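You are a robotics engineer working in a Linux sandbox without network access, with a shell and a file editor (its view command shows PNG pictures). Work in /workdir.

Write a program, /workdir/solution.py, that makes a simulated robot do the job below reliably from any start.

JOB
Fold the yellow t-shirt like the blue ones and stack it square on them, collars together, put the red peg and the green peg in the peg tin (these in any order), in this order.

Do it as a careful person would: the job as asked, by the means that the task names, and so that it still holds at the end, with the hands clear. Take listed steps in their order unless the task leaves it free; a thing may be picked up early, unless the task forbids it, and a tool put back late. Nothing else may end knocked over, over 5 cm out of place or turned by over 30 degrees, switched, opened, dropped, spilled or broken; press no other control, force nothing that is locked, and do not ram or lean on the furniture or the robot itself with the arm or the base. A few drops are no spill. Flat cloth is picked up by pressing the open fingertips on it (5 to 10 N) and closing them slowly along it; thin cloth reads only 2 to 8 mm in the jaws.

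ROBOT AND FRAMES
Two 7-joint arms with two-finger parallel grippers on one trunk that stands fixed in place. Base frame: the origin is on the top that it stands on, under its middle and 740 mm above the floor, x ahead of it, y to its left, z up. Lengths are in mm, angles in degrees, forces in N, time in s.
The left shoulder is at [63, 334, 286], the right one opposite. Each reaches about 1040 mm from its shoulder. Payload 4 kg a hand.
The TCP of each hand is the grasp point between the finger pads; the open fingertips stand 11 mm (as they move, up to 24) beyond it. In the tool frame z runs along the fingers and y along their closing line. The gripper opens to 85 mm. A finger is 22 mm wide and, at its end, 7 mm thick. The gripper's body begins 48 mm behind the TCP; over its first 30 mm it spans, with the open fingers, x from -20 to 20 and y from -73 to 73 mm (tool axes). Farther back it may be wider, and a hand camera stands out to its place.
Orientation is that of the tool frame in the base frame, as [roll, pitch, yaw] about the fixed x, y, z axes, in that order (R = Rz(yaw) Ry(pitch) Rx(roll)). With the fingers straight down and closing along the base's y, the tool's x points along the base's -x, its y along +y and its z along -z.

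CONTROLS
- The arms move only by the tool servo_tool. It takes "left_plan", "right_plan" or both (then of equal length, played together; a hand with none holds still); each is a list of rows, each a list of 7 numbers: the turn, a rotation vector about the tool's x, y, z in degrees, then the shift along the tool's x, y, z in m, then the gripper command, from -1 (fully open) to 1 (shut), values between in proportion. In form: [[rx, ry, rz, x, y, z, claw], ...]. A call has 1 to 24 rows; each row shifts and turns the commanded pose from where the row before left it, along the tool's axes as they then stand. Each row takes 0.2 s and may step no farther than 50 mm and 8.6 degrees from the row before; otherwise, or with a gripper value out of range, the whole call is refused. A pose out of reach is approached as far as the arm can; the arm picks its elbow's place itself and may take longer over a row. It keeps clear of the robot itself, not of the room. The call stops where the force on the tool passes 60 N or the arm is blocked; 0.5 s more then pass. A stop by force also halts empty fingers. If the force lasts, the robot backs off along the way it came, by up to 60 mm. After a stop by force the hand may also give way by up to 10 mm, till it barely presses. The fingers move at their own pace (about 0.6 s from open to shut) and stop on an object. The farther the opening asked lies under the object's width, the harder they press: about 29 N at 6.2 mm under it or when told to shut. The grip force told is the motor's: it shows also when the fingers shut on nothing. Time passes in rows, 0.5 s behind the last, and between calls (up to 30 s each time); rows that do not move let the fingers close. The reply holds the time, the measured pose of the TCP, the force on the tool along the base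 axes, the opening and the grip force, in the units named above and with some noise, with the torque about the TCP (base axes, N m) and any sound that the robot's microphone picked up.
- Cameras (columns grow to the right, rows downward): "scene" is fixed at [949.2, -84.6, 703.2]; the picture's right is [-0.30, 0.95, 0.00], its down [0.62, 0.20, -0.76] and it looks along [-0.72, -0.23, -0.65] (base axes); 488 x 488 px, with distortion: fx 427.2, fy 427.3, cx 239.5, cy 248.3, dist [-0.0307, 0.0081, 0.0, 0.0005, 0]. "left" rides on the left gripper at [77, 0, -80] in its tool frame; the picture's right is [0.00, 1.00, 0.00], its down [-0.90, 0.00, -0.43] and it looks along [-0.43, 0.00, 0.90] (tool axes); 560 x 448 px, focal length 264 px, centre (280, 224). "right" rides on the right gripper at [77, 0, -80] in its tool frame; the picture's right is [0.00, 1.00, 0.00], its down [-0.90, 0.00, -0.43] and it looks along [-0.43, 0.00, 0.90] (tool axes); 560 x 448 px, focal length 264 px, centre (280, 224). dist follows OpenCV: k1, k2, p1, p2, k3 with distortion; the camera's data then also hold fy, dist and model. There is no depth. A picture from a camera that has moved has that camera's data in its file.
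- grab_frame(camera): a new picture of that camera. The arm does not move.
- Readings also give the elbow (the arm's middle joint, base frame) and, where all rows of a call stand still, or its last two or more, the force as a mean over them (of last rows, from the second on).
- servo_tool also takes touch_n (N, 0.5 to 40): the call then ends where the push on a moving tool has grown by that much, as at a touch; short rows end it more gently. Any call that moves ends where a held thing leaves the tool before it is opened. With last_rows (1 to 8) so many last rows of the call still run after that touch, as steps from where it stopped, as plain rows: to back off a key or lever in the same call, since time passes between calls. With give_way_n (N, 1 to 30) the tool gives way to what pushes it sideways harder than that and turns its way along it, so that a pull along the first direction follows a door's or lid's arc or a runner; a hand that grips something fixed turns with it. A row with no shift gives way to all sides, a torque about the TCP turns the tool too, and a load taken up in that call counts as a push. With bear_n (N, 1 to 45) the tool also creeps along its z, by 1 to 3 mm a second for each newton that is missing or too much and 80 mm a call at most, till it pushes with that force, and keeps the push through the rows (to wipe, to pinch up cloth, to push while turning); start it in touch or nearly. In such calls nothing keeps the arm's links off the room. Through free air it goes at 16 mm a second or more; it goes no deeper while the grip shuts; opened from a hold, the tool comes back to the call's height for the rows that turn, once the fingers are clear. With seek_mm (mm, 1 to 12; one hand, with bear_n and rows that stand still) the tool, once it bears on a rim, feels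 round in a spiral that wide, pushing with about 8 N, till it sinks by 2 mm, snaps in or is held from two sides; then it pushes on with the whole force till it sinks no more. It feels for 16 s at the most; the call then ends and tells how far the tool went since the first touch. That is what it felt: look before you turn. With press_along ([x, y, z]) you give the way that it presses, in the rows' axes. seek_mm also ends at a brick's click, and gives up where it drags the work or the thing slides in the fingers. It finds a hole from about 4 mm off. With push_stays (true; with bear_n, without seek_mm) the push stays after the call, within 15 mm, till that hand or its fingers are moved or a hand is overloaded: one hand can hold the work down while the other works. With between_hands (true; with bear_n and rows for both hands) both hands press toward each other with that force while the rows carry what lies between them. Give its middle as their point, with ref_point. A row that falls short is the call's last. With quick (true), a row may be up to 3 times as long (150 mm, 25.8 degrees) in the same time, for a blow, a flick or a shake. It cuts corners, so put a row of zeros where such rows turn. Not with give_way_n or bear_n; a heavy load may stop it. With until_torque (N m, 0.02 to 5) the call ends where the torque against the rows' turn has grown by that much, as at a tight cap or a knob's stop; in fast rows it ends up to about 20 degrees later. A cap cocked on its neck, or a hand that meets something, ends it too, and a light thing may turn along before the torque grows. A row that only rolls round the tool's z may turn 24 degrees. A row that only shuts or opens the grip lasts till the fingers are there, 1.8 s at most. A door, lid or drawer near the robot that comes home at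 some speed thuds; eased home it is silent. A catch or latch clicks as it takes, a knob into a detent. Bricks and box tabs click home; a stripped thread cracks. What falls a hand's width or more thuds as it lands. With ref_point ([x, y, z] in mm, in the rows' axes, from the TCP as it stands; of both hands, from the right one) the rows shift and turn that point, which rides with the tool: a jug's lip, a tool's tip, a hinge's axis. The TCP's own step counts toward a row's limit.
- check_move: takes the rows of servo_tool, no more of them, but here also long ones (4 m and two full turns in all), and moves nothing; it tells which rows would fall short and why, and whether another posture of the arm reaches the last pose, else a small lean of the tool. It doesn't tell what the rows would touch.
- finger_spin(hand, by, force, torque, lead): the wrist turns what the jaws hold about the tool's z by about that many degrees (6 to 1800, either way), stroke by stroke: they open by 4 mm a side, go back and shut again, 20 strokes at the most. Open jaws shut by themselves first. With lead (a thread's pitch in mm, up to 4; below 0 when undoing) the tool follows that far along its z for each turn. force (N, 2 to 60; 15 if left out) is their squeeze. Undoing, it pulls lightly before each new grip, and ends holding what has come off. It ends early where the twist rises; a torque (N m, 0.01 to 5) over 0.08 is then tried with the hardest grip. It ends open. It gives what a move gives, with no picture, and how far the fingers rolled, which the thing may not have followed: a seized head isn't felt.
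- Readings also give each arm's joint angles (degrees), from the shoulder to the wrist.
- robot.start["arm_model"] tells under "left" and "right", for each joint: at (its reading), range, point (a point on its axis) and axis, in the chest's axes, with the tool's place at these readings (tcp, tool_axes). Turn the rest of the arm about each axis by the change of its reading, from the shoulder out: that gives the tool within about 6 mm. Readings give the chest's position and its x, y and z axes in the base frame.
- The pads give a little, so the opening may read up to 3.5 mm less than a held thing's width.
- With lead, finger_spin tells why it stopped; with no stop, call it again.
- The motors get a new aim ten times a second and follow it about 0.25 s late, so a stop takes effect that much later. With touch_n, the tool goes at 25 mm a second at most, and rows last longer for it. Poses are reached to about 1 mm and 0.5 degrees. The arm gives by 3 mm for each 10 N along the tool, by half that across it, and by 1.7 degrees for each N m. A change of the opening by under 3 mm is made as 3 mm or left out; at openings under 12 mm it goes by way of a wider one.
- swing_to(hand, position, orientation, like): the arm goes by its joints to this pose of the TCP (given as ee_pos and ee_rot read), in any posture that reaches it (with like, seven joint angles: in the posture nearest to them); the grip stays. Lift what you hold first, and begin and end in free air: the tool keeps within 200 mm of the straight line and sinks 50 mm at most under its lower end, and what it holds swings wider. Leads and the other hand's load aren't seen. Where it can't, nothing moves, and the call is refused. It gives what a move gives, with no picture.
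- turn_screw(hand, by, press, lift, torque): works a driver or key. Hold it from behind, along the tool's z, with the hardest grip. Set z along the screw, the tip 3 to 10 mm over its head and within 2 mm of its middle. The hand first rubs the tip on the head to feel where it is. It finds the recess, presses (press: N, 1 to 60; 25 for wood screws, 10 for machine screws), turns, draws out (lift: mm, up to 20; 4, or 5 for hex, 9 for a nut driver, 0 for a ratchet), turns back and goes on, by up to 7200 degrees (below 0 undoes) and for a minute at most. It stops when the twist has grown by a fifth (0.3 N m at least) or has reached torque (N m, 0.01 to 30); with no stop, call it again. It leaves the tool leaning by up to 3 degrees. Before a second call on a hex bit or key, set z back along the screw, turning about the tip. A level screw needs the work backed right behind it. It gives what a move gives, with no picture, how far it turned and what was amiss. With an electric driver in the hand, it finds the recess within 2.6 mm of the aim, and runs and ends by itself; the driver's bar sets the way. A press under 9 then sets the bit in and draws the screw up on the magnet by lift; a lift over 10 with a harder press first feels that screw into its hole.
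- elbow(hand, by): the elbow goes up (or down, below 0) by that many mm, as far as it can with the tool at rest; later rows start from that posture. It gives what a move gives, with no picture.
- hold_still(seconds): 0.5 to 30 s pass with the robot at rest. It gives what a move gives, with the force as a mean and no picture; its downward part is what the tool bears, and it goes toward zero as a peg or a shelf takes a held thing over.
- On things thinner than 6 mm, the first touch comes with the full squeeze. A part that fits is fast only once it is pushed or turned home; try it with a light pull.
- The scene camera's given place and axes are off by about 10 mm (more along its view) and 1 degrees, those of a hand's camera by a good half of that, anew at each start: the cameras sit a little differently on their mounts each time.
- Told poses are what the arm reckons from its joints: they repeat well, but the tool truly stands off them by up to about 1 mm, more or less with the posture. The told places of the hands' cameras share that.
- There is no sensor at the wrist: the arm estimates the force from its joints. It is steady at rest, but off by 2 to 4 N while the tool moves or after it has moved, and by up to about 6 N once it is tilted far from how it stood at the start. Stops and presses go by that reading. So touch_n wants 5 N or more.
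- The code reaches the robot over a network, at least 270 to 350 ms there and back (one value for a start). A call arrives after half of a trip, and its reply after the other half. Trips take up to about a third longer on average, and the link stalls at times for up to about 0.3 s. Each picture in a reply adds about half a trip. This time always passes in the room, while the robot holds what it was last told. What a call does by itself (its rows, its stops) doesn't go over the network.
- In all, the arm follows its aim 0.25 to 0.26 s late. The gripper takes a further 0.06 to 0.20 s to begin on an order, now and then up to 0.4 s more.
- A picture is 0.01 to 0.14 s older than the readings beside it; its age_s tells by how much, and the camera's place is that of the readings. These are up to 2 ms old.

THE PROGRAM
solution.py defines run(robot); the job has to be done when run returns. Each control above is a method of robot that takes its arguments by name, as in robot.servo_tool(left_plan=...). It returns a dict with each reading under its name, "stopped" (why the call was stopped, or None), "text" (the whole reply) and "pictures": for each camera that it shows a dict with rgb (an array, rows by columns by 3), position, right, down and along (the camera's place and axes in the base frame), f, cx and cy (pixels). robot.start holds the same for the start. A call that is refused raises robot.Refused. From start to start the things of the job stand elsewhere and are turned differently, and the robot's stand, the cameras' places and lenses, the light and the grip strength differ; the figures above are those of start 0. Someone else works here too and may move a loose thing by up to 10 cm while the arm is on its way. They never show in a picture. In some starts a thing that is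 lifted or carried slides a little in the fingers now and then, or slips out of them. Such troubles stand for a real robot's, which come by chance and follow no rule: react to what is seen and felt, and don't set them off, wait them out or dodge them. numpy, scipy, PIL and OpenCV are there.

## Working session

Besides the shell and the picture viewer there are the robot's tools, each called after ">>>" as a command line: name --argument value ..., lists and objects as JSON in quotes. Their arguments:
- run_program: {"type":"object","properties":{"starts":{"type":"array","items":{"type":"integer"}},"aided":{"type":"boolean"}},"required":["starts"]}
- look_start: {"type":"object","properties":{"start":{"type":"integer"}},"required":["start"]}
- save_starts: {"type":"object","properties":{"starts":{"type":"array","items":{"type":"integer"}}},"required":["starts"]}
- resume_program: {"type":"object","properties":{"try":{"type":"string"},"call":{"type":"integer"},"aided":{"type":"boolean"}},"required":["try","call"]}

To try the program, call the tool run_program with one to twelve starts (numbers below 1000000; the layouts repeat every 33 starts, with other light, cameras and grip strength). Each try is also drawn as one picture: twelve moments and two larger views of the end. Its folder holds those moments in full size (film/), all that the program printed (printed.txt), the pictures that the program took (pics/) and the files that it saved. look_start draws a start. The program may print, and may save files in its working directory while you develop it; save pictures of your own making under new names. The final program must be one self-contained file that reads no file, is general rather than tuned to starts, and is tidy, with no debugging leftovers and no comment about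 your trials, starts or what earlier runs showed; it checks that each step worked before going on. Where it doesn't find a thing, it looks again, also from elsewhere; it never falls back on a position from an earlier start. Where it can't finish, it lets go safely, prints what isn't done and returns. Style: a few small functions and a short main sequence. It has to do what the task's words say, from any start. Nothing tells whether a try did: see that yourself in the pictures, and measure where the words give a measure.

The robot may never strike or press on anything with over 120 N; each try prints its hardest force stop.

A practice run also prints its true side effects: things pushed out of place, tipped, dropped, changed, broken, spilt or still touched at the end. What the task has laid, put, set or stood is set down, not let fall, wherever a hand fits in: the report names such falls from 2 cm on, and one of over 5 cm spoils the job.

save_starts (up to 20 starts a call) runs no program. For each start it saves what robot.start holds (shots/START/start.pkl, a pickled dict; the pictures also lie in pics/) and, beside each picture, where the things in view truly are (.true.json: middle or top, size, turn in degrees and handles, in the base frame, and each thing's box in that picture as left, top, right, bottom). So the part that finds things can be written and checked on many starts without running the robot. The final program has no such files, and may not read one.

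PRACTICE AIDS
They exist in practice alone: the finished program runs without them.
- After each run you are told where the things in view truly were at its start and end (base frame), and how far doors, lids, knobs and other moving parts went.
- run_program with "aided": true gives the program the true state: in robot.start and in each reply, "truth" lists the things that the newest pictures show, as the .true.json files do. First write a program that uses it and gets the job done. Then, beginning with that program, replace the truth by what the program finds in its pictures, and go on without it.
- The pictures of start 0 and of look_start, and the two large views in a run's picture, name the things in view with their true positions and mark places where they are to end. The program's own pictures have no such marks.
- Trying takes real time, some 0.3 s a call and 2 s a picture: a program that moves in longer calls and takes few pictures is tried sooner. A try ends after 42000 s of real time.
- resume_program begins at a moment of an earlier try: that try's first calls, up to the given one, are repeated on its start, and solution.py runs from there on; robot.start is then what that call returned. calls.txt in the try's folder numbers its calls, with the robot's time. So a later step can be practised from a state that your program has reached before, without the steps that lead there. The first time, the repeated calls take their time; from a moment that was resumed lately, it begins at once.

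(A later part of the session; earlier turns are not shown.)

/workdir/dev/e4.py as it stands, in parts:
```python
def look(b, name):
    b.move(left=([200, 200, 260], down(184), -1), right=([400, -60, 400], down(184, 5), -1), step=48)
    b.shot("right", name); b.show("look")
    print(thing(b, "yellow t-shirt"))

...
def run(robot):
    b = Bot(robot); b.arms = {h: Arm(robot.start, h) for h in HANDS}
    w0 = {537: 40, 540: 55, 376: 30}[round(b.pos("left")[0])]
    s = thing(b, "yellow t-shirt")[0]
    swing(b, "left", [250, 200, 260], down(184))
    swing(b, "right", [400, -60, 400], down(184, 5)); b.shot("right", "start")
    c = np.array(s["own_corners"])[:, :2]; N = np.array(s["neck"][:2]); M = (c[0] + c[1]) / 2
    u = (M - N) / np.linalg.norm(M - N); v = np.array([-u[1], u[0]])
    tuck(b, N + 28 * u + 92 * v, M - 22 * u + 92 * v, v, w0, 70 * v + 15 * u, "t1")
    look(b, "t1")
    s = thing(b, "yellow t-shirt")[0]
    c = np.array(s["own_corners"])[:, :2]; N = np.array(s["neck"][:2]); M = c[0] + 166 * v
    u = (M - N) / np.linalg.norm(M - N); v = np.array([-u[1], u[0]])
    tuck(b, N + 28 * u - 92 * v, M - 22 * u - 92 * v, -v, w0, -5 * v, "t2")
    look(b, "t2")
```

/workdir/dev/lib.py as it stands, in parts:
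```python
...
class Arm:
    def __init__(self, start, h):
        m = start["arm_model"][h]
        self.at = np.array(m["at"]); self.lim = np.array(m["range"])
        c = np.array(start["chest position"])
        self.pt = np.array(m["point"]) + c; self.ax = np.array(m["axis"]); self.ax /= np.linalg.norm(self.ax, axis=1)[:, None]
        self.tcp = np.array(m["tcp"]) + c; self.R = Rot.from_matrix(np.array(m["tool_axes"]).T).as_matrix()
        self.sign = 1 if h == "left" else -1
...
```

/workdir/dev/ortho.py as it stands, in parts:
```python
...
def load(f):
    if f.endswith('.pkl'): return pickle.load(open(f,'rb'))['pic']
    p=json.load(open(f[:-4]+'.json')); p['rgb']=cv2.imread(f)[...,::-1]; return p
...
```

View /tmp/a.png

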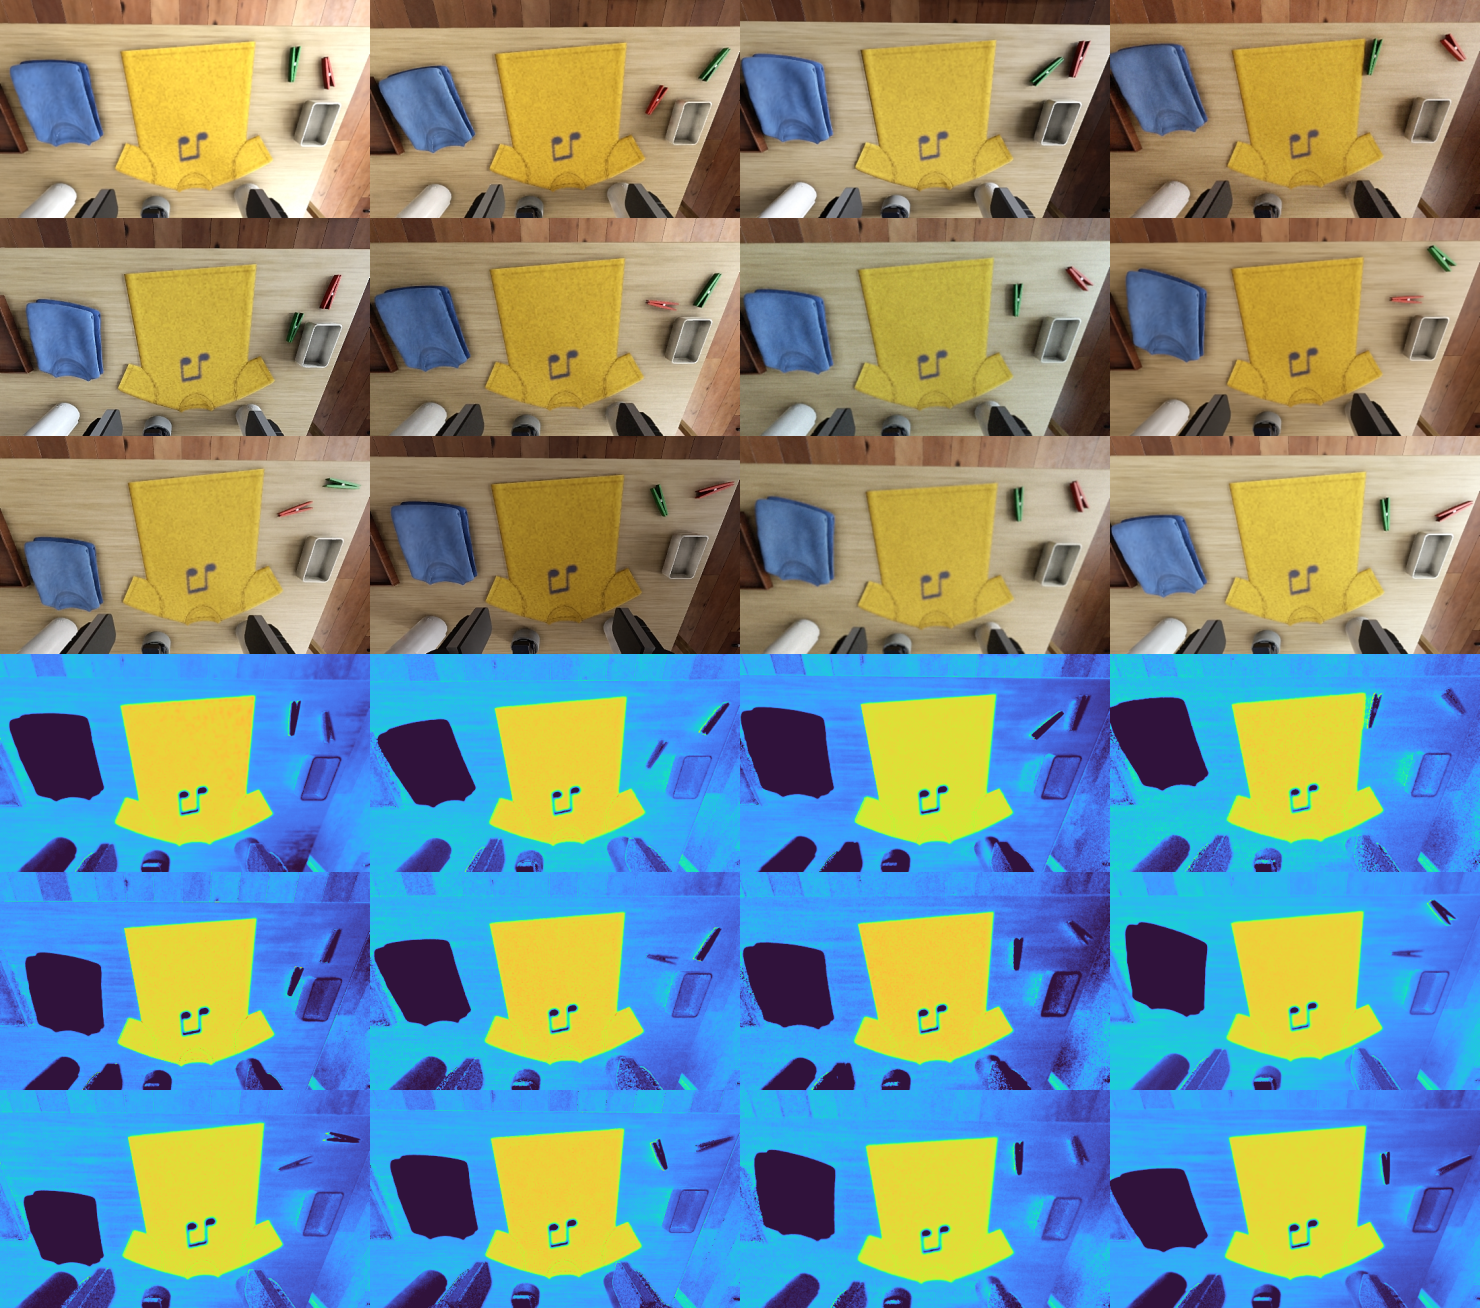

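```bash
cd /workdir; cat > dev/p_head.py <<'EOF'
"""Fold the yellow t-shirt front up, stack it on the blue pile, then put both pegs in the tin.

Lengths are in mm and angles in degrees, in the robot's base frame.
"""
from dataclasses import dataclass

import cv2
import numpy as np
from scipy import ndimage
from scipy.optimize import least_squares, minimize
from scipy.spatial.transform import Rotation, Slerp

EOF
cat > dev/p_see.py <<'EOF'

# ---------------------------------------------------------------- geometry

def unit(angle):
    return np.array([np.cos(np.radians(angle)), np.sin(np.radians(angle))])


def bearing(vector):
    return np.degrees(np.arctan2(vector[1], vector[0]))


def wrap(angle, period=360.0):
    return (angle + period / 2) % period - period / 2


@dataclass
class Frame:
    """A place on the table with its own axes: u along `angle`, v to the left of it."""
    origin: np.ndarray
    angle: float

    @property
    def axes(self):
        return np.array([unit(self.angle), unit(self.angle + 90)])

    def at(self, u, v=0.0):
        return self.origin + np.array([u, v]) @ self.axes

    def local(self, points):
        return (points - self.origin) @ self.axes.T


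# ---------------------------------------------------------------- pictures

class View:
    """A hand camera's picture; `mount` is the turn (degrees) and shift by which the camera is off its told place."""

    def __init__(self, picture, mount=np.zeros(6)):
        self.picture = picture
        told = np.array([picture["right"], picture["down"], picture["along"]], float).T
        self.axes = told @ Rotation.from_rotvec(mount[:3], degrees=True).as_matrix()
        self.eye = np.array(picture["position"], float) + told @ mount[3:]
        self.focal = picture["f"]
        self.centre = np.array([picture["cx"], picture["cy"]]) - 0.5

    @property
    def rgb(self):
        return cv2.GaussianBlur(self.picture["rgb"].astype(np.float32), (0, 0), 0.6)

    def to_plane(self, pixels, z):
        rays = np.c_[(pixels - self.centre) / self.focal, np.ones(len(pixels))] @ self.axes.T
        return self.eye[:2] + rays[:, :2] * ((z - self.eye[2]) / np.minimum(rays[:, 2:], -1e-3))

    def to_pixels(self, points, z):
        seen = (np.insert(points, 2, z, axis=-1) - self.eye) @ self.axes
        return seen[..., :2] / np.maximum(seen[..., 2:], 1.0) * self.focal + self.centre

    def sample(self, image, points, z):
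        pixels = self.to_pixels(points, z)
        return ndimage.map_coordinates(image, [pixels[..., 1], pixels[..., 0]], order=1, mode="nearest")

    def shows(self, pixels):
        """Which pixels lie inside the picture and clear of the open fingers."""
        across, below = np.moveaxis((pixels - self.centre) / self.focal, -1, 0)
        inside = (np.abs(pixels - self.centre) < self.centre - 3).all(axis=-1)
        return inside & ((below < 0.1) | ((np.abs(across) < 0.26) & (below < 0.55)))


def strength(rgb, colour):
    """How strongly each pixel has that colour, whatever its brightness."""
    red, green, blue = np.moveaxis(rgb, -1, 0)
    lead = {"yellow": np.minimum(red, green) - blue, "blue": blue - np.maximum(red, green),
            "red": (red - green) - 1.5 * np.abs(green - blue), "green": green - np.maximum(red, blue)}[colour]
    return lead / (rgb.max(axis=-1) + 8)


LEVEL = {"yellow": 0.37, "blue": 0.08, "red": 0.2, "green": 0.14}
ZOOM = 3


def outlines(view, colour, bridge=0):
    """The outlines (pixels) of the patches of a colour, largest first; gaps of `bridge` pixels are closed."""
    fine = cv2.resize(strength(view.rgb, colour), None, fx=ZOOM, fy=ZOOM, interpolation=cv2.INTER_LINEAR)
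    mask = cv2.morphologyEx((fine > LEVEL[colour]).astype(np.uint8), cv2.MORPH_OPEN, np.ones((3, 3), np.uint8))
    if bridge:
        mask = cv2.morphologyEx(mask, cv2.MORPH_CLOSE, cv2.getStructuringElement(cv2.MORPH_ELLIPSE, (bridge * ZOOM | 1,) * 2))
    found = cv2.findContours(mask, cv2.RETR_EXTERNAL, cv2.CHAIN_APPROX_NONE)[0]
    found = sorted((c for c in found if len(c) > 60), key=cv2.contourArea, reverse=True)
    return [(c[:, 0] + 0.5) / ZOOM - 0.5 for c in found]


def area(points):
    return cv2.contourArea(points.astype(np.float32))


def resample(points, step=2.0):
    """A closed outline as evenly spaced points."""
    closed = np.vstack([points, points[:1]])
    way = np.r_[0, np.cumsum(np.linalg.norm(np.diff(closed, axis=0), axis=1))]
    marks = np.arange(0, way[-1], step)
    return np.c_[np.interp(marks, way, closed[:, 0]), np.interp(marks, way, closed[:, 1])]


def garment_outline(view, colour, z):
    """The outline on the table of the garment of that colour, if it is wholly in view."""
    for pixels in outlines(view, colour):
        points = view.to_plane(ndimage.gaussian_filter1d(pixels, 2.0, axis=0, mode="wrap"), z)
        if 20e3 < area(points) < 300e3 and view.shows(pixels).mean() > 0.9 and np.abs(points).max() < 900:
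            return resample(points)
    return None


def distance_to(outline):
    """A function that tells how far points lie outside (above 0) or inside that outline."""
    corner = outline.min(axis=0) - 60
    mask = np.zeros((np.ptp(outline, axis=0) + 120).astype(int), np.uint8)
    cv2.fillPoly(mask, [np.round((outline - corner)[:, ::-1] * 8).astype(np.int32)], 1, shift=3)
    field = ndimage.gaussian_filter(ndimage.distance_transform_edt(1 - mask) - ndimage.distance_transform_edt(mask), 1.0)
    return lambda points: ndimage.map_coordinates(field, (points - corner).T, order=1, mode="nearest")


def fit_mount(pictures):
    """The camera's error on its mount, from views of the flat shirt; the first one shows all of it."""
    whole = View(pictures[0])
    distance = distance_to(garment_outline(whole, "yellow", CLOTH_Z))
    edges = []
    for picture in pictures[1:]:
        for pixels in outlines(View(picture), "yellow")[:1]:
            edges.append((picture, pixels[View(picture).shows(pixels)][::8]))

    def misfit(mount):
        points = np.vstack([View(picture, mount).to_plane(pixels, CLOTH_Z) for picture, pixels in edges])
        as_told = whole.to_plane(View(pictures[0], mount).to_pixels(points, CLOTH_Z), CLOTH_Z)
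        return np.r_[distance(as_told), mount / [1, 1, 1, 5, 5, 5]]

    mount = np.zeros(6)
    for scale in (8.0, 1.5):
        fit = least_squares(lambda step: misfit(mount + step - 1), np.ones(6), loss="cauchy", f_scale=scale, diff_step=0.02)
        mount = mount + fit.x - 1
    return mount, np.median(np.abs(fit.fun))


# ---------------------------------------------------------------- finding the things

def span(points, axis, at, band=6.0):
    """The lowest and highest value of one coordinate where the other is near `at`."""
    near = points[np.abs(points[:, 1 - axis] - at) < band, axis]
    if len(near) < 2:
        return np.nan, np.nan
    middle = (near.min() + near.max()) / 2
    return np.median(near[near <= middle]), np.median(near[near >= middle])


@dataclass
class Shirt:
    """A shirt lying flat: u runs from the middle of the neck to the hem."""
    frame: Frame
    shape: np.ndarray

    @property
    def length(self):
        return span(self.shape, 0, 0, 40)[1]

    @property
    def outline(self):
        return self.frame.origin + self.shape @ self.frame.axes


def flat_shirt(outline):
    """Sets the shirt's axis on the outline's line of symmetry, starting at the end with the sleeves."""
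    distance, middle = distance_to(outline), outline.mean(axis=0)

    def lopsided(line):
        frame = Frame(middle + line[1] * unit(line[0] + 90), line[0])
        return np.minimum(np.abs(distance(frame.origin + (frame.local(outline[::3]) * [1, -1]) @ frame.axes)), 20).mean()

    angle = min(np.arange(-90, 90, 3.0), key=lambda a: lopsided([a, 0]))
    angle, offset = minimize(lopsided, [angle, 0], method="Nelder-Mead",
                             options={"initial_simplex": [[angle, 0], [angle + 2, 0], [angle, 4]]}).x
    frame = Frame(middle + offset * unit(angle + 90), angle)
    shape = frame.local(outline)
    if shape[np.abs(shape[:, 1]).argmax(), 0] > 0:
        frame.angle = wrap(angle + 180)
    frame.origin = frame.at(span(frame.local(outline), 0, 0, 12)[0])
    return Shirt(frame, frame.local(outline))


def follow_shirt(shirt, outline, part, shift):
    """The shirt's frame now, found by laying the `part` of its shape that is still flat on the new outline."""
    distance = distance_to(outline)

    def moved(step):
        return Frame(shirt.frame.origin + shift + step[:2] - 1, shirt.frame.angle + step[2] - 1)

    def misfit(step):
        frame = moved(step)
        return distance(frame.origin + shirt.shape[part] @ frame.axes)

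    step = np.ones(3)
    for scale in (20.0, 3.0):
        fit = least_squares(misfit, step, loss="cauchy", f_scale=scale)
        step = fit.x
    return Shirt(moved(step), shirt.shape), np.percentile(np.abs(fit.fun), 85)


@dataclass
class Block:
    """Something folded: u runs from the middle of its collar end to its far edge."""
    frame: Frame
    length: float
    width: float
    outline: np.ndarray

    @property
    def corners(self):
        return np.array([self.frame.at(u, v * self.width / 2) for u in (0, self.length) for v in (-1, 1)])


def fit_block(outline, toward=None):
    """The rectangle on the sides of a folded garment. Its collar end is the hollow one, unless `toward` tells."""
    box = cv2.boxPoints(cv2.minAreaRect(outline.astype(np.float32)))
    frame = Frame(box.mean(axis=0), bearing(max(box[1] - box[0], box[2] - box[1], key=np.linalg.norm)))
    if toward is not None:
        frame.angle = toward + wrap(frame.angle - toward, 90)
    for _ in range(2):
        shape = frame.local(outline)
        stations = np.linspace(shape[:, 0].min() + 35, shape[:, 0].max() - 25, 15)
        sides = np.array([span(shape, 1, u) for u in stations])
        slope, offset = np.polyfit(stations, sides.mean(axis=1), 1)
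        frame = Frame(frame.at(0, offset), frame.angle + np.degrees(np.arctan(slope)))
    width, shape = np.median(np.diff(sides)), frame.local(outline)
    hollow = np.abs(np.array(span(shape, 0, 0, 20)) - [shape[:, 0].min(), shape[:, 0].max()])
    if toward is None and hollow[1] > hollow[0]:
        frame.angle, shape = frame.angle + 180, -shape
    near, far = shape[:, 0].min(), span(shape, 0, 0, width / 3)[1]
    return Block(Frame(frame.at(near), wrap(frame.angle)), far - near, width, outline)
EOF
cat > dev/p_const.py <<'EOF'
HANDS = ("left", "right")
CLOTH_Z = 3.0
EOF
cat > dev/t1.py <<'EOF'
import pickle,glob,time
exec(open('dev/p_head.py').read()+open('dev/p_const.py').read()+open('dev/p_see.py').read())
np.set_printoptions(precision=1,suppress=True,linewidth=200)
M={}
for d in sorted(glob.glob('runs/007*')):
    S=[pickle.load(open(f,'rb')) for f in sorted(glob.glob(d+'/shot*'))]; P=[s['pic'] for s in S]
    t0=time.time()
    m,e=fit_mount([P[1],P[0],P[2],P[3]]); M[d]=m; t1=time.time()-t0
    sh=flat_shirt(garment_outline(View(P[1],m),'yellow',3))
    T={t['name']:t for s in S for t in s['truth']}
    top=[t for s in S for t in s['truth'] if t['name'].startswith('folded') and t['centre'][2]>20][0]
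    c=np.array(T['yellow t-shirt']['own_corners'])[:2,:2].mean(0)
    b=fit_block(garment_outline(View(P[4],m),'blue',32))
    print(d[-7:],m,'%.2f %.1fs'%(e,t1),'neck',sh.frame.origin-T['yellow t-shirt']['neck'][:2],'hem',sh.frame.at(sh.length)-c,'| pile',b.frame.at(b.length/2)-top['centre'][:2],np.array([b.frame.angle-top['yaw']+90,b.length,b.width]))
print([ (v,np.array(span(sh.shape,0,v,3))) for v in (0,55,70,95,120,140)], sh.shape.min(0), sh.shape.max(0), sh.shape[sh.shape[:,1].argmax()],span(sh.shape,1,300))
pickle.dump(M,open('dev/mounts007.pkl','wb'))
EOF
python3 dev/t1.py
```

```text
Traceback (most recent call last):
  File "/workdir/dev/t1.py", line 8, in <module>
    m,e=fit_mount([P[1],P[0],P[2],P[3]]); M[d]=m; t1=time.time()-t0
        ~~~~~~~~~^^^^^^^^^^^^^^^^^^^^^^^
  File "<string>", line 139, in fit_mount
  File "<string>", line 129, in distance_to
AttributeError: 'NoneType' object has no attribute 'min'
```

```bash
cd /workdir; sed -i "s/^exec(open('dev\/p_head.py').read()+open('dev\/p_const.py').read()+open('dev\/p_see.py').read())/exec(open('dev\/p_head.py').read()+open('dev\/p_const.py').read()+open('dev\/p_see.py').read().replace('mean() > 0.9','mean() > 0.7'))/" dev/t1.py; python3 dev/t1.py
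```

```text
_start0 [ 0.   0.7 -0.7 -0.6 -4.  -0.4] 0.40 0.3s neck [ 1.1 -1. ] hem [0.5 1.5] | pile [ 0.9 -0.3] [  1.4 220.2 179.9]
_start1 [ 0.3  0.4 -0.  -7.5 -1.8 -8.2] 0.52 0.3s neck [ 1.6 -1.9] hem [2.  0.7] | pile [1.8 0.5] [  0.7 219.2 179. ]
start12 [-0.2  0.6 -0.6 -3.3 -3.1  1.4] 0.54 0.3s neck [ 2.  -0.5] hem [0.  2.4] | pile [0.8 0.6] [  1.  220.1 179.6]
start13 [-0.7  0.5 -0.6  0.1 -0.9 -7. ] 0.48 0.2s neck [ 0.  -2.2] hem [0.6 0.7] | pile [1.  0.6] [  1.1 218.8 179. ]
start15 [ 0.5  0.2 -0.9 -1.1 -4.9 -6.2] 0.44 0.2s neck [-1.3 -0.6] hem [-1.1  2.3] | pile [ 0.4 -1.4] [  1.6 221.8 180. ]
start16 [0.3 0.4 0.2 1.1 0.3 0.8] 0.43 0.2s neck [-2.   0.8] hem [1.1 1.6] | pile [0.6 0.8] [  1.2 221.4 180.6]
_start3 [ 0.3  0.8  0.1  0.6 -1.7  4.8] 0.48 0.2s neck [ 0.4 -1.4] hem [-1.  -0.1] | pile [-0.1 -1.3] [  0.6 220.5 180.5]
_start4 [-0.2  0.5 -0.1  2.   3.6 -8. ] 0.42 0.2s neck [-0.8  1. ] hem [-0.2  2.5] | pile [-1.1 -0. ] [  0.7 219.6 179.3]
_start5 [ 0.3  0.1 -1.2  1.8  3.6  0.7] 0.46 0.5s neck [ 0.6 -2.6] hem [0.3 3. ] | pile [ 3.1 -2.3] [  1.6 224.4 178.9]
_start6 [-0.2  0.1 -0.3  2.1  6.4 -8.3] 0.45 0.2s neck [-0.7  0.4] hem [1.7 0.1] | pile [ 1.9 -0.7] [  0.4 221.4 180.1]
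_start7 [ 0.4  0.3 -1.5 -4.5 -7.2 -8.4] 0.41 0.2s neck [ 1.7 -1.5] hem [0.4 1.3] | pile [ 0.6 -0.2] [  1.6 220.2 179.8]
_start9 [-0.5  0.5 -0.6 -0.7  0.1  4.5] 0.43 0.2s neck [ 0.6 -3.1] hem [-1.1  2.3] | pile [-0.2 -1.5] [  1.2 220.8 179.8]
[(0, array([  0.1, 433.9])), (55, array([-12.9, 433.8])), (70, array([ -1.7, 433.6])), (95, array([  7.7, 434. ])), (120, array([ 18.4, 433.8])), (140, array([ 26.6, 433.9]))] [ -13.5 -257. ] [434.2 257.9] [ 96.2 257.9] (np.float64(-165.54207786900957), np.float64(164.9088470110359))
```

```bash
cd /workdir; python3 - <<'EOF'
import pickle,glob,numpy as np,cv2
ims=[]
for d in sorted(glob.glob('runs/007*')):
    a=pickle.load(open(glob.glob(d+'/shot_06*')[0],'rb'))['pic']['rgb'][30:330,130:430,::-1]
    ims.append(cv2.resize(a,None,fx=1.25,fy=1.25,interpolation=cv2.INTER_CUBIC))
cv2.imwrite('/tmp/a.png',np.vstack([np.hstack(ims[k*4:k*4+4]) for k in range(3)]))
EOF
```

```text
(no output)
```

View /tmp/a.png

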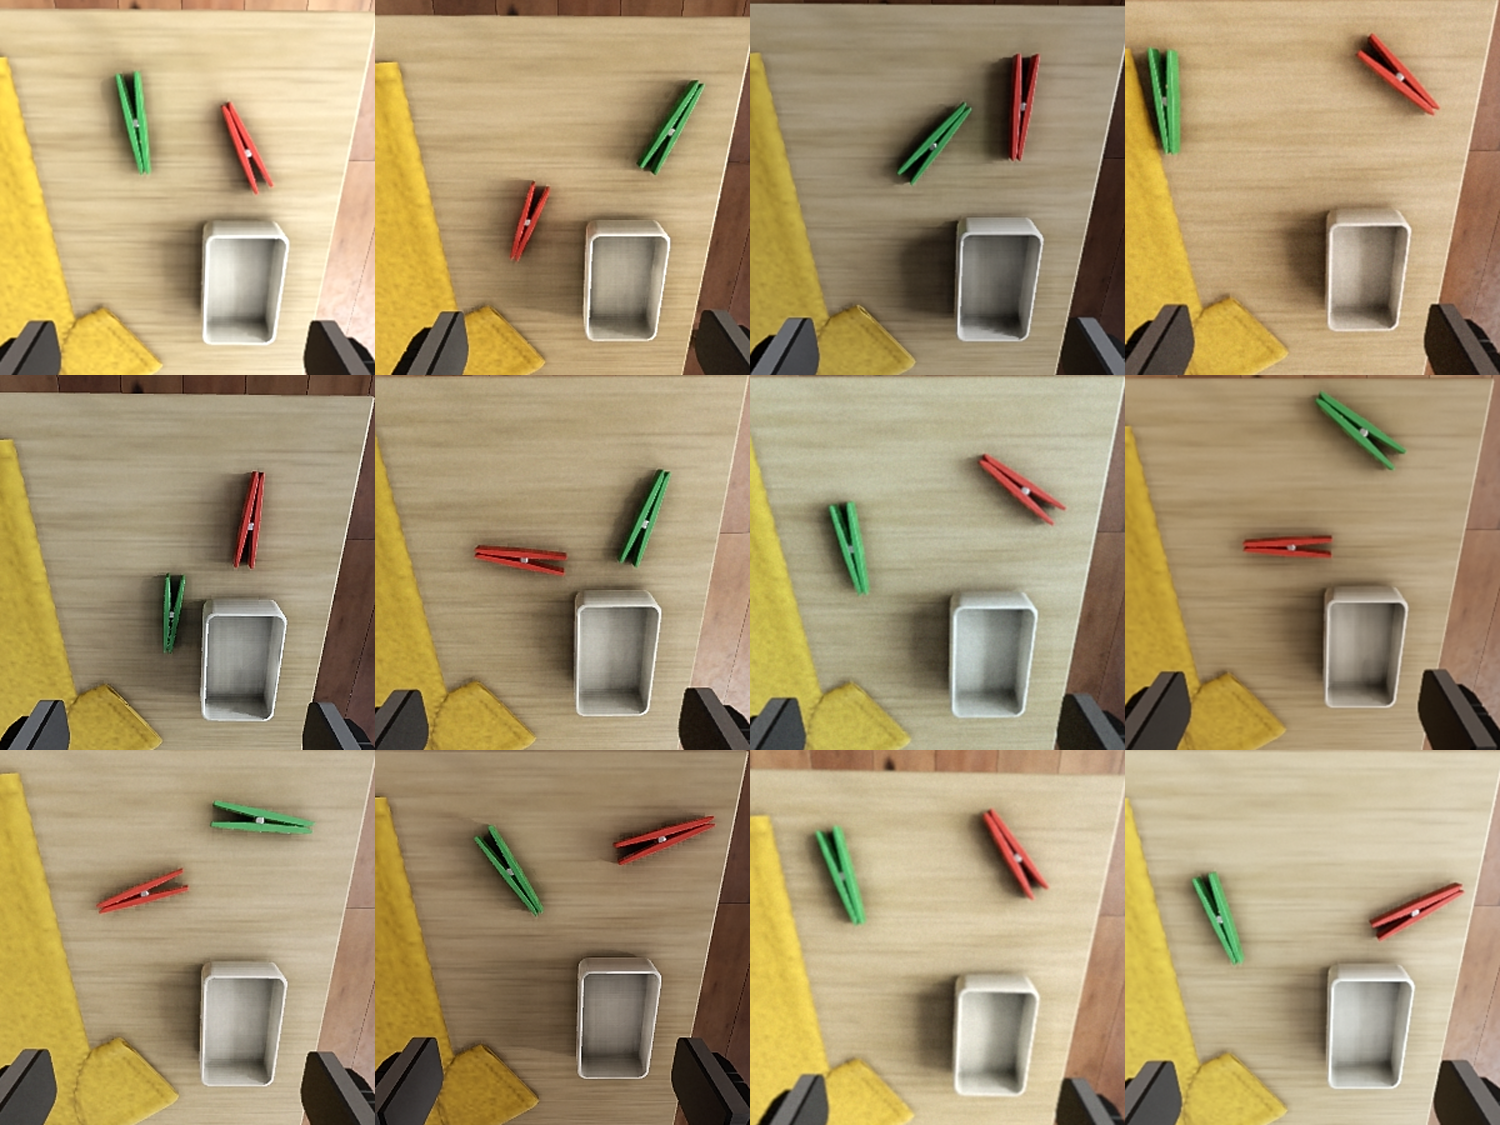

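```bash
cd /workdir; cat >> dev/p_const.py <<'EOF'
PEG_LENGTH, PEG_HEIGHT = 82.0, 16.0
TIN_LENGTH, TIN_WIDTH, TIN_HEIGHT, TIN_FLOOR = 125.0, 75.0, 40.0, 4.0
EOF
cat > dev/p_see2.py <<'EOF'


def peg_in(view, colour, z=PEG_HEIGHT / 2):
    """The peg of that colour, u toward its wide end, or None."""
    best = None
    for pixels in outlines(view, colour, bridge=4):
        hull = cv2.convexHull(view.to_plane(pixels, z).astype(np.float32))[:, 0].astype(float)
        if not view.shows(pixels).all() or not 400 < area(hull) < 3500:
            continue
        points = resample(hull, 1.0)
        frame = Frame(points.mean(axis=0), bearing(np.linalg.svd(points - points.mean(axis=0), full_matrices=False)[2][0]))
        shape = frame.local(points)
        frame.origin = frame.at((shape[:, 0].min() + shape[:, 0].max()) / 2)
        ends = np.array([span(frame.local(points), 1, u) for u in (-22, 22)])
        frame = Frame(frame.at(0, ends.mean()), frame.angle + np.degrees(np.arctan(np.diff(ends.mean(axis=1))[0] / 44)))
        if np.ptp(ends[0]) > np.ptp(ends[1]):
            frame.angle += 180
        misfit = abs(np.ptp(shape[:, 0]) - PEG_LENGTH)
        if misfit < 16 and np.ptp(shape[:, 1]) < 40 and (best is None or misfit < best[0]):
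            best = misfit, frame
    return best and best[1]


def rim_points(grow):
    """Points along the four straight sides of the tin's rim, moved outward by `grow`."""
    half_length, half_width = TIN_LENGTH / 2 - 2 + grow, TIN_WIDTH / 2 - 2 + grow
    along, ones = np.linspace(-1, 1, 24), np.ones(24)
    return np.array([np.c_[along * (TIN_LENGTH / 2 - 14), side * half_width * ones] for side in (-1, 1)]
                    + [np.c_[side * half_length * ones, along * (TIN_WIDTH / 2 - 14)] for side in (-1, 1)])


def tin_in(view):
    """The tin, found by its bright rim, u along its length, or None."""
    light = np.log(view.rgb[..., 2] + 8)
    cell = 2.0
    steps = np.arange(-300, 300, cell)
    grid = view.to_plane(view.centre[None] - [0, 50], TIN_HEIGHT) + np.stack(np.meshgrid(steps, steps, indexing="ij"), -1)
    ridges = cv2.morphologyEx(view.sample(light, grid, TIN_HEIGHT), cv2.MORPH_TOPHAT, np.ones((7, 7), np.uint8))
    ridges = cv2.GaussianBlur(np.minimum(ridges, 0.25) * view.shows(view.to_pixels(grid, TIN_HEIGHT)), (0, 0), 1.0)
    guesses = []
    for angle in np.arange(-90, 90, 4.0):
        scores = []
        for side in rim_points(0):
            kernel = np.zeros((81, 81), np.float32)
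            np.add.at(kernel, tuple(np.round(side @ Frame(0, angle).axes / cell + 40).astype(int).T), 1)
            scores.append(cv2.filter2D(ridges, -1, kernel, borderType=cv2.BORDER_CONSTANT))
        score = np.prod(np.maximum(scores, 0), axis=0)
        guesses.append((score.max(), *grid.reshape(-1, 2)[score.argmax()], angle))

    def contrast(pose):
        axes = Frame(0, pose[2]).axes
        inner, rim, outer = (view.sample(light, pose[:2] + rim_points(g) @ axes, TIN_HEIGHT) for g in (-4.5, 0, 4.5))
        return (np.tanh((rim - inner) * 3) + np.tanh((rim - outer) * 3)).mean(axis=1)

    fits = [minimize(lambda pose: -contrast(pose).mean(), guess[1:], method="Nelder-Mead",
                     options={"initial_simplex": guess[1:] + np.vstack([np.zeros(3), 2 * np.eye(3)])})
            for guess in sorted(guesses, reverse=True)[:4]]
    pose = min(fits, key=lambda fit: fit.fun).x
    tin_in.score = contrast(pose)
    return Frame(pose[:2], pose[2]) if contrast(pose).min() > 0.15 and contrast(pose).mean() > 0.4 else None
EOF
cat > dev/t2.py <<'EOF'
import pickle,glob,time
exec(''.join(open(f'dev/p_{n}.py').read() for n in ('head','const','see','see2')))
np.set_printoptions(precision=1,suppress=True,linewidth=200)
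M=pickle.load(open('dev/mounts007.pkl','rb'))
for d in sorted(glob.glob('runs/007*')):
    S=[pickle.load(open(f,'rb')) for f in sorted(glob.glob(d+'/shot*'))]; P=[s['pic'] for s in S]
    T={t['name']:t for s in S for t in s['truth'] if 'centre' in t}
    out=[d[-7:]]
    for k in (1,5,7):
        v=View(P[k],M[d])
        for c in ('red','green'):
            if k==7: continue
            f=peg_in(v,c); t=T[c+' peg']
            out.append(f and np.r_[f.origin-t['centre'][:2],wrap(f.angle-t['yaw']-180)])
    print(*out); out=['      tin']
    for k in (1,4,5,6,7):
        t0=time.time(); f=tin_in(View(P[k],M[d]))
        out+=[f and np.r_[f.origin-[330,-475],f.angle],'%.2f/%.2f'%(tin_in.score.min(),tin_in.score.mean())]
    print(*out,'%.1f'%(time.time()-t0))
EOF
python3 dev/t2.py
```

```text
_start0 [2.9 0.2 1.2] [ 2.9 -0.4  1.2] [-0.2  0.2  0.8] [-0.1  1.6  0.9]
      tin None -0.01/0.45 None 0.03/0.29 [ 0.9 -1.8  0.6] 0.76/1.31 [ 1.5 -0.8  0.8] 1.16/1.45 [ 0.3 -1.8  0.3] 0.96/1.26 3.3
_start1 [ 3.5 -1.1  1. ] [ 6.  -0.5  0.4] [-0.9 -1.4  0.8] [ 2.1 -1.6  0.7]
      tin None 0.03/0.33 None 0.00/0.19 [ 1.1 -3.1  0.6] 1.37/1.63 [ 0.6 -2.6  0.4] 1.57/1.79 [-0.8 -4.2  0.6] 1.11/1.69 3.4
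start12 [4.8 2.3 0.7] [ 4.1 -0.6 -0.3] [2.1 0.9 0.3] [0.7 1.  0.5]
      tin None 0.00/0.43 None 0.09/0.34 [ 2.5 -1.9  0.8] 1.23/1.55 [ 2.3 -1.5  0.8] 1.32/1.69 [ 2.2 -3.3  0.6] 0.99/1.55 3.3
start13 [ 5.8 -0.   1.6] [ 3.  -0.1  0. ] [ 1.7 -0.3  1.1] [-1.7  2.6 -0.4]
      tin None -0.02/0.45 None -0.01/0.19 [ 0.7 -2.7  0.9] 0.97/1.43 [ 0.8 -1.8  1. ] 1.13/1.54 [-0.4 -3.   0.7] 0.81/1.42 3.4
start15 [2.6 0.7 0.9] [-0.  -0.7  0.7] [-1.   1.7  1.1] [-2.2  1.7  0.9]
      tin None -0.00/0.10 None 0.07/0.23 [-0.4 -0.3  0.4] 1.11/1.48 [-0.  -0.5  0.8] 1.41/1.70 [ 0.3 -1.2  0.3] 1.02/1.39 3.3
start16 [ 0.9 -1.2  0.4] [ 2.8 -2.3  0.5] [-1.8  2.5  0.3] [-0.5  0.1  0.7]
      tin None 0.05/0.38 None 0.05/0.30 [-0.6 -0.7  0.4] 0.62/1.30 [ 0.5 -0.4 -0. ] 0.87/1.54 [-0.4 -1.1  0.3] 1.09/1.39 3.3
_start3 [ 1.1 -1.2  0.9] [ 0.3 -2.1  0.8] [-0.4 -0.7  0.8] [-2.   0.9  0.2]
      tin None -0.00/0.14 None 0.01/0.21 [ 0.5 -1.7  0.4] 0.90/1.37 [ 0.2 -1.5  0.6] 1.26/1.53 [-0.1 -2.8  0.4] 0.92/1.48 3.5
_start4 [0.9 0.8 0.2] [2.  1.3 1. ] [-1.1  2.1  0.7] [1.6 1.7 0.9]
      tin None 0.04/0.35 None 0.02/0.27 [ 0.2 -0.3  0.5] 1.19/1.52 [ 0.5 -1.   0.3] 1.36/1.67 [-0.6 -2.   0.3] 0.86/1.50 3.5
_start5 [ 3.9 -0.1  0.9] [ 6.3 -0.2  1.2] [-1.3  2.3  1. ] [2.  0.5 1. ]
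      tin None -0.02/0.34 None 0.07/0.28 [ 1.  -2.2  1.1] 0.93/1.38 [ 0.5 -1.3  0.9] 1.27/1.58 [-0.1 -2.7  0.8] 0.93/1.48 3.7
_start6 [ 1.6 -2.4  0. ] [ 1.  -2.7 -0. ] [ 1.6 -1.6 -0. ] [ 0.8  0.5 -0.2]
      tin None -0.01/0.37 None 0.19/0.21 [-0.3 -1.  -0.1] 1.43/1.73 [ 0.3 -2.1 -0.1] 1.48/1.82 [-0.8 -2.6 -0. ] 1.03/1.67 3.5
_start7 [3.9 0.9 0.8] [2.8 0.5 1.2] [0.9 1.3 0.6] [-0.5  2.6  1.2]
      tin None 0.01/0.32 None 0.07/0.21 [ 2.2 -1.8  0.6] 0.77/1.18 [ 1.7 -0.7  0.8] 1.12/1.44 [ 1.8 -2.6  0.9] 1.01/1.31 3.3
_start9 [ 4.2 -0.1  1.1] [ 2.  -1.1  1.2] [-0.4 -0.1  1.2] [-3.2  1.5  1. ]
      tin None 0.00/0.36 None 0.03/0.23 [-0.6 -1.7  0.9] 0.91/1.31 [-0.2 -0.3  1. ] 1.09/1.51 [-0.9 -2.3  0.7] 0.48/1.34 3.2
```

```bash
cd /workdir; ls; ls dev runs | head -100; cat dev/lib.py; cat dev/mk.sh
```

```text
dev
pics
runs
shots
solution.py
start0
dev:
e1.py
e2.py
e3.py
e4.py
e5.py
lib.py
mk.sh
mounts007.pkl
ortho.py
p_const.py
p_head.py
p_see.py
p_see2.py
sheet.py
t1.py
t2.py

runs:
002_start1
003_start0
004_start0
005_start6
006_start0
006_start1
006_start2
007_start0
007_start1
007_start12
007_start13
007_start15
007_start16
007_start3
007_start4
007_start5
007_start6
007_start7
007_start9
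import pickle, time
import numpy as np, cv2
from scipy.spatial.transform import Rotation as Rot, Slerp

HANDS = ("left", "right")

def down(yaw=0.0, lean=0.0, side=0.0):
    """fingers down; yaw about base z; lean about tool y; side about tool x"""
    return (Rot.from_euler("z", yaw, degrees=True) * Rot.from_euler("xyz", [180, 0, 180], degrees=True)
            * Rot.from_euler("y", lean, degrees=True) * Rot.from_euler("x", side, degrees=True))

def claw(width):
    return float(np.clip(1 - 2 * width / 85.0, -1, 1))

class Bot:
    def __init__(self, robot):
        self.r = robot
        self.last = robot.start
        self.grip = {h: (1.0 if self.last[h + "_grip_force"] > 5 else claw(self.last[h + "_width"])) for h in HANDS}
        self.n = 0
        self.t0 = time.time()
    def pos(self, h): return np.array(self.last[h + "_ee_pos"], float)
    def rot(self, h): return Rot.from_euler("xyz", self.last[h + "_ee_rot"], degrees=True)
    def force(self, h): return np.array(self.last[h + "_contact_force"], float)
    def width(self, h): return self.last[h + "_width"]
    def rows(self, p, R, poses):
        out = []
        for q, S, g in poses:
            out.append([*map(float, (R.inv() * S).as_rotvec(degrees=True)), *map(float, R.inv().apply(q - p) / 1000), float(g)])
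            p, R = q, S
        return out
    def play(self, paths, **kw):
        n = len(next(iter(paths.values())))
        for i in range(0, n, 24):
            plans = {h + "_plan": self.rows(self.pos(h), self.rot(h), P[i:i + 24]) for h, P in paths.items()}
            self.last = self.r.servo_tool(**plans, **kw)
            for h, P in paths.items(): self.grip[h] = P[i:i + 24][-1][2]
            for l in self.last["text"].split("\n"):
                if "out of reach" in l or "sound" in l or "heard" in l: print("  !", l)
            if self.last["stopped"]:
                print("stopped:", self.last["stopped"])
                break
        return self.last
    def move(self, step=40.0, turn=8.0, n=1, opts={}, **goals):
        """goals: hand=(pos or None, rot or None[, grip])"""
        G = {}
        for h, g in goals.items():
            p = self.pos(h) if g[0] is None else np.array(g[0], float)
            R = self.rot(h) if len(g) < 2 or g[1] is None else g[1]
            c = self.grip[h] if len(g) < 3 else g[2]
            G[h] = (p, R, c)
            n = max(n, int(np.ceil(np.linalg.norm(p - self.pos(h)) / step)), int(np.ceil(np.degrees((self.rot(h).inv() * R).magnitude()) / turn)))
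        paths = {}
        for h, (p, R, c) in G.items():
            s = Slerp([0, 1], Rot.concatenate([self.rot(h), R]))
            paths[h] = [(self.pos(h) + (p - self.pos(h)) * k / n, s(k / n), c) for k in range(1, n + 1)]
        return self.play(paths, **opts)
    def shot(self, cam, name=None):
        self.last = {**self.last, **self.r.grab_frame(camera=cam)}
        pic = self.last["pictures"][cam]
        self.n += 1
        pickle.dump({"pic": pic, "truth": self.last.get("truth"), "text": self.last["text"], "pos": self.pos(cam) if cam in HANDS else None, "rot": self.rot(cam).as_matrix() if cam in HANDS else None}, open(f"shot_{self.n:02d}_{name or ''}_{cam}.pkl", "wb"))
        return pic
    def show(self, tag=""):
        print(tag, "t=%.1f" % self.last["time"], "real %.0f" % (time.time() - self.t0), *[f"| {h[0]} {np.round(self.pos(h),1)} {self.last[h+'_ee_rot']} F{self.force(h)} w{self.width(h)} g{self.last[h+'_grip_force']}" for h in HANDS])

CAM_AT = np.array([77.0, 0, -80]); CAM_R = Rot.from_matrix(np.array([[0, 1, 0], [-0.9026, 0, -0.4305], [-0.4305, 0, 0.9026]]).T)

def cam_pose(eye, target, up=(0, 0, 1)):
    a = np.array(target, float) - eye; a /= np.linalg.norm(a)
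    r = np.cross(a, up); r /= np.linalg.norm(r)
    R = Rot.from_matrix(np.array([r, np.cross(a, r), a]).T) * CAM_R.inv()
    return np.array(eye) - R.apply(CAM_AT), R

class Arm:
    def __init__(self, start, h):
        m = start["arm_model"][h]
        self.at = np.array(m["at"]); self.lim = np.array(m["range"])
        c = np.array(start["chest position"])
        self.pt = np.array(m["point"]) + c; self.ax = np.array(m["axis"]); self.ax /= np.linalg.norm(self.ax, axis=1)[:, None]
        self.tcp = np.array(m["tcp"]) + c; self.R = Rot.from_matrix(np.array(m["tool_axes"]).T).as_matrix()
        self.sign = 1 if h == "left" else -1
    def fk(self, q):
        R = np.eye(3); t = np.zeros(3); P = []; A = []
        for p, a, d in zip(self.pt, self.ax, np.radians(q - self.at)):
            P.append(R @ p + t); A.append(R @ a)
            S = cv2.Rodrigues(a * d)[0]
            t = t + R @ (p - S @ p); R = R @ S
        return R @ self.tcp + t, R @ self.R, np.array(P), np.array(A)
    def ik(self, p, R, q=None):
        M = R.as_matrix()
        if q is None:
            b = np.degrees(np.arctan2(p[1] - self.pt[0][1], p[0] - self.pt[0][0]))
            yaw = np.degrees(np.arctan2(-M[0, 1], M[1, 1]))
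            q = np.array([-b * self.sign, 30, 0, 90, 0, 60, self.sign * (180 - (yaw - b) % 360)])
        q = np.array(q, float)
        for _ in range(60):
            t, S, P, A = self.fk(q)
            e = np.r_[(p - t) / 300, cv2.Rodrigues(M @ S.T)[0].ravel()]
            if np.linalg.norm(e) < 1e-3: break
            J = np.vstack([np.cross(A, t - P).T / 300, A.T])
            d = J.T @ np.linalg.solve(J @ J.T + 1e-3 * np.eye(6), e)
            q = np.clip(q + np.degrees(d) * min(1, 0.3 / np.abs(d).max()), self.lim[:, 0], self.lim[:, 1])
        return q, np.linalg.norm(e) * 300

def swing(b, h, p, R, q=None):
    p = np.array(p, float)
    q, err = b.arms[h].ik(p, R, q)
    try:
        b.last = b.r.swing_to(hand=h, position=p.tolist(), orientation=R.as_euler("xyz", degrees=True).tolist(), like=q.tolist())
    except b.r.Refused as e:
        print("swing refused", h, p, e); return False
    if 0: print("swing", h, np.round(q), round(err), "->", b.last[h + "_joint angles"], b.last["stopped"])
    return True

def joints(b): print("   q", b.last["left_joint angles"], b.last["right_joint angles"])

def thing(b, name):
    return [t for t in b.last["truth"] if t["name"] == name]

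def pinch2(b, pts, rots, w0, force=7, nclose=6, z=0):
    b.move(**{h: ([*pts[h], z + 70], rots[h], claw(w0)) for h in pts}, n=2)
    b.move(**{h: ([*pts[h], z + 32], rots[h]) for h in pts}, n=2)
    zero = [0] * 6
    b.last = b.r.servo_tool(**{h + "_plan": [zero + [claw(w0)]] * 5 for h in pts}, bear_n=force); b.show("press")
    cs = list(np.linspace(claw(w0), claw(14), nclose + 1)[1:]) + [1, 1, 1]
    rows = [[0, 0, 0, 0.0002 * (-1) ** i, 0, 0, float(c)] for i, c in enumerate(cs)]
    b.last = b.r.servo_tool(**{h + "_plan": rows for h in pts}, bear_n=force); b.show("shut")
    for h in pts: b.grip[h] = 1

def along(b, pts, rots, way, step=25, grip=None):
    """way: list of (dxy, z) for all hands"""
    paths = {}
    for h in pts:
        P = [b.pos(h)] + [np.r_[pts[h] + d, z] for d, z in way]
        paths[h] = P
    h0 = next(iter(pts)); out = {h: [] for h in pts}
    for i in range(len(way)):
        n = max(1, int(np.ceil(np.linalg.norm(paths[h0][i + 1] - paths[h0][i]) / step)))
        for h in pts:
            out[h] += [(paths[h][i] + (paths[h][i + 1] - paths[h][i]) * k / n, rots[h], b.grip[h] if grip is None else grip) for k in range(1, n + 1)]
    return b.play(out)
#!/bin/bash
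cat /workdir/dev/lib.py "$1" > /workdir/solution.py
```

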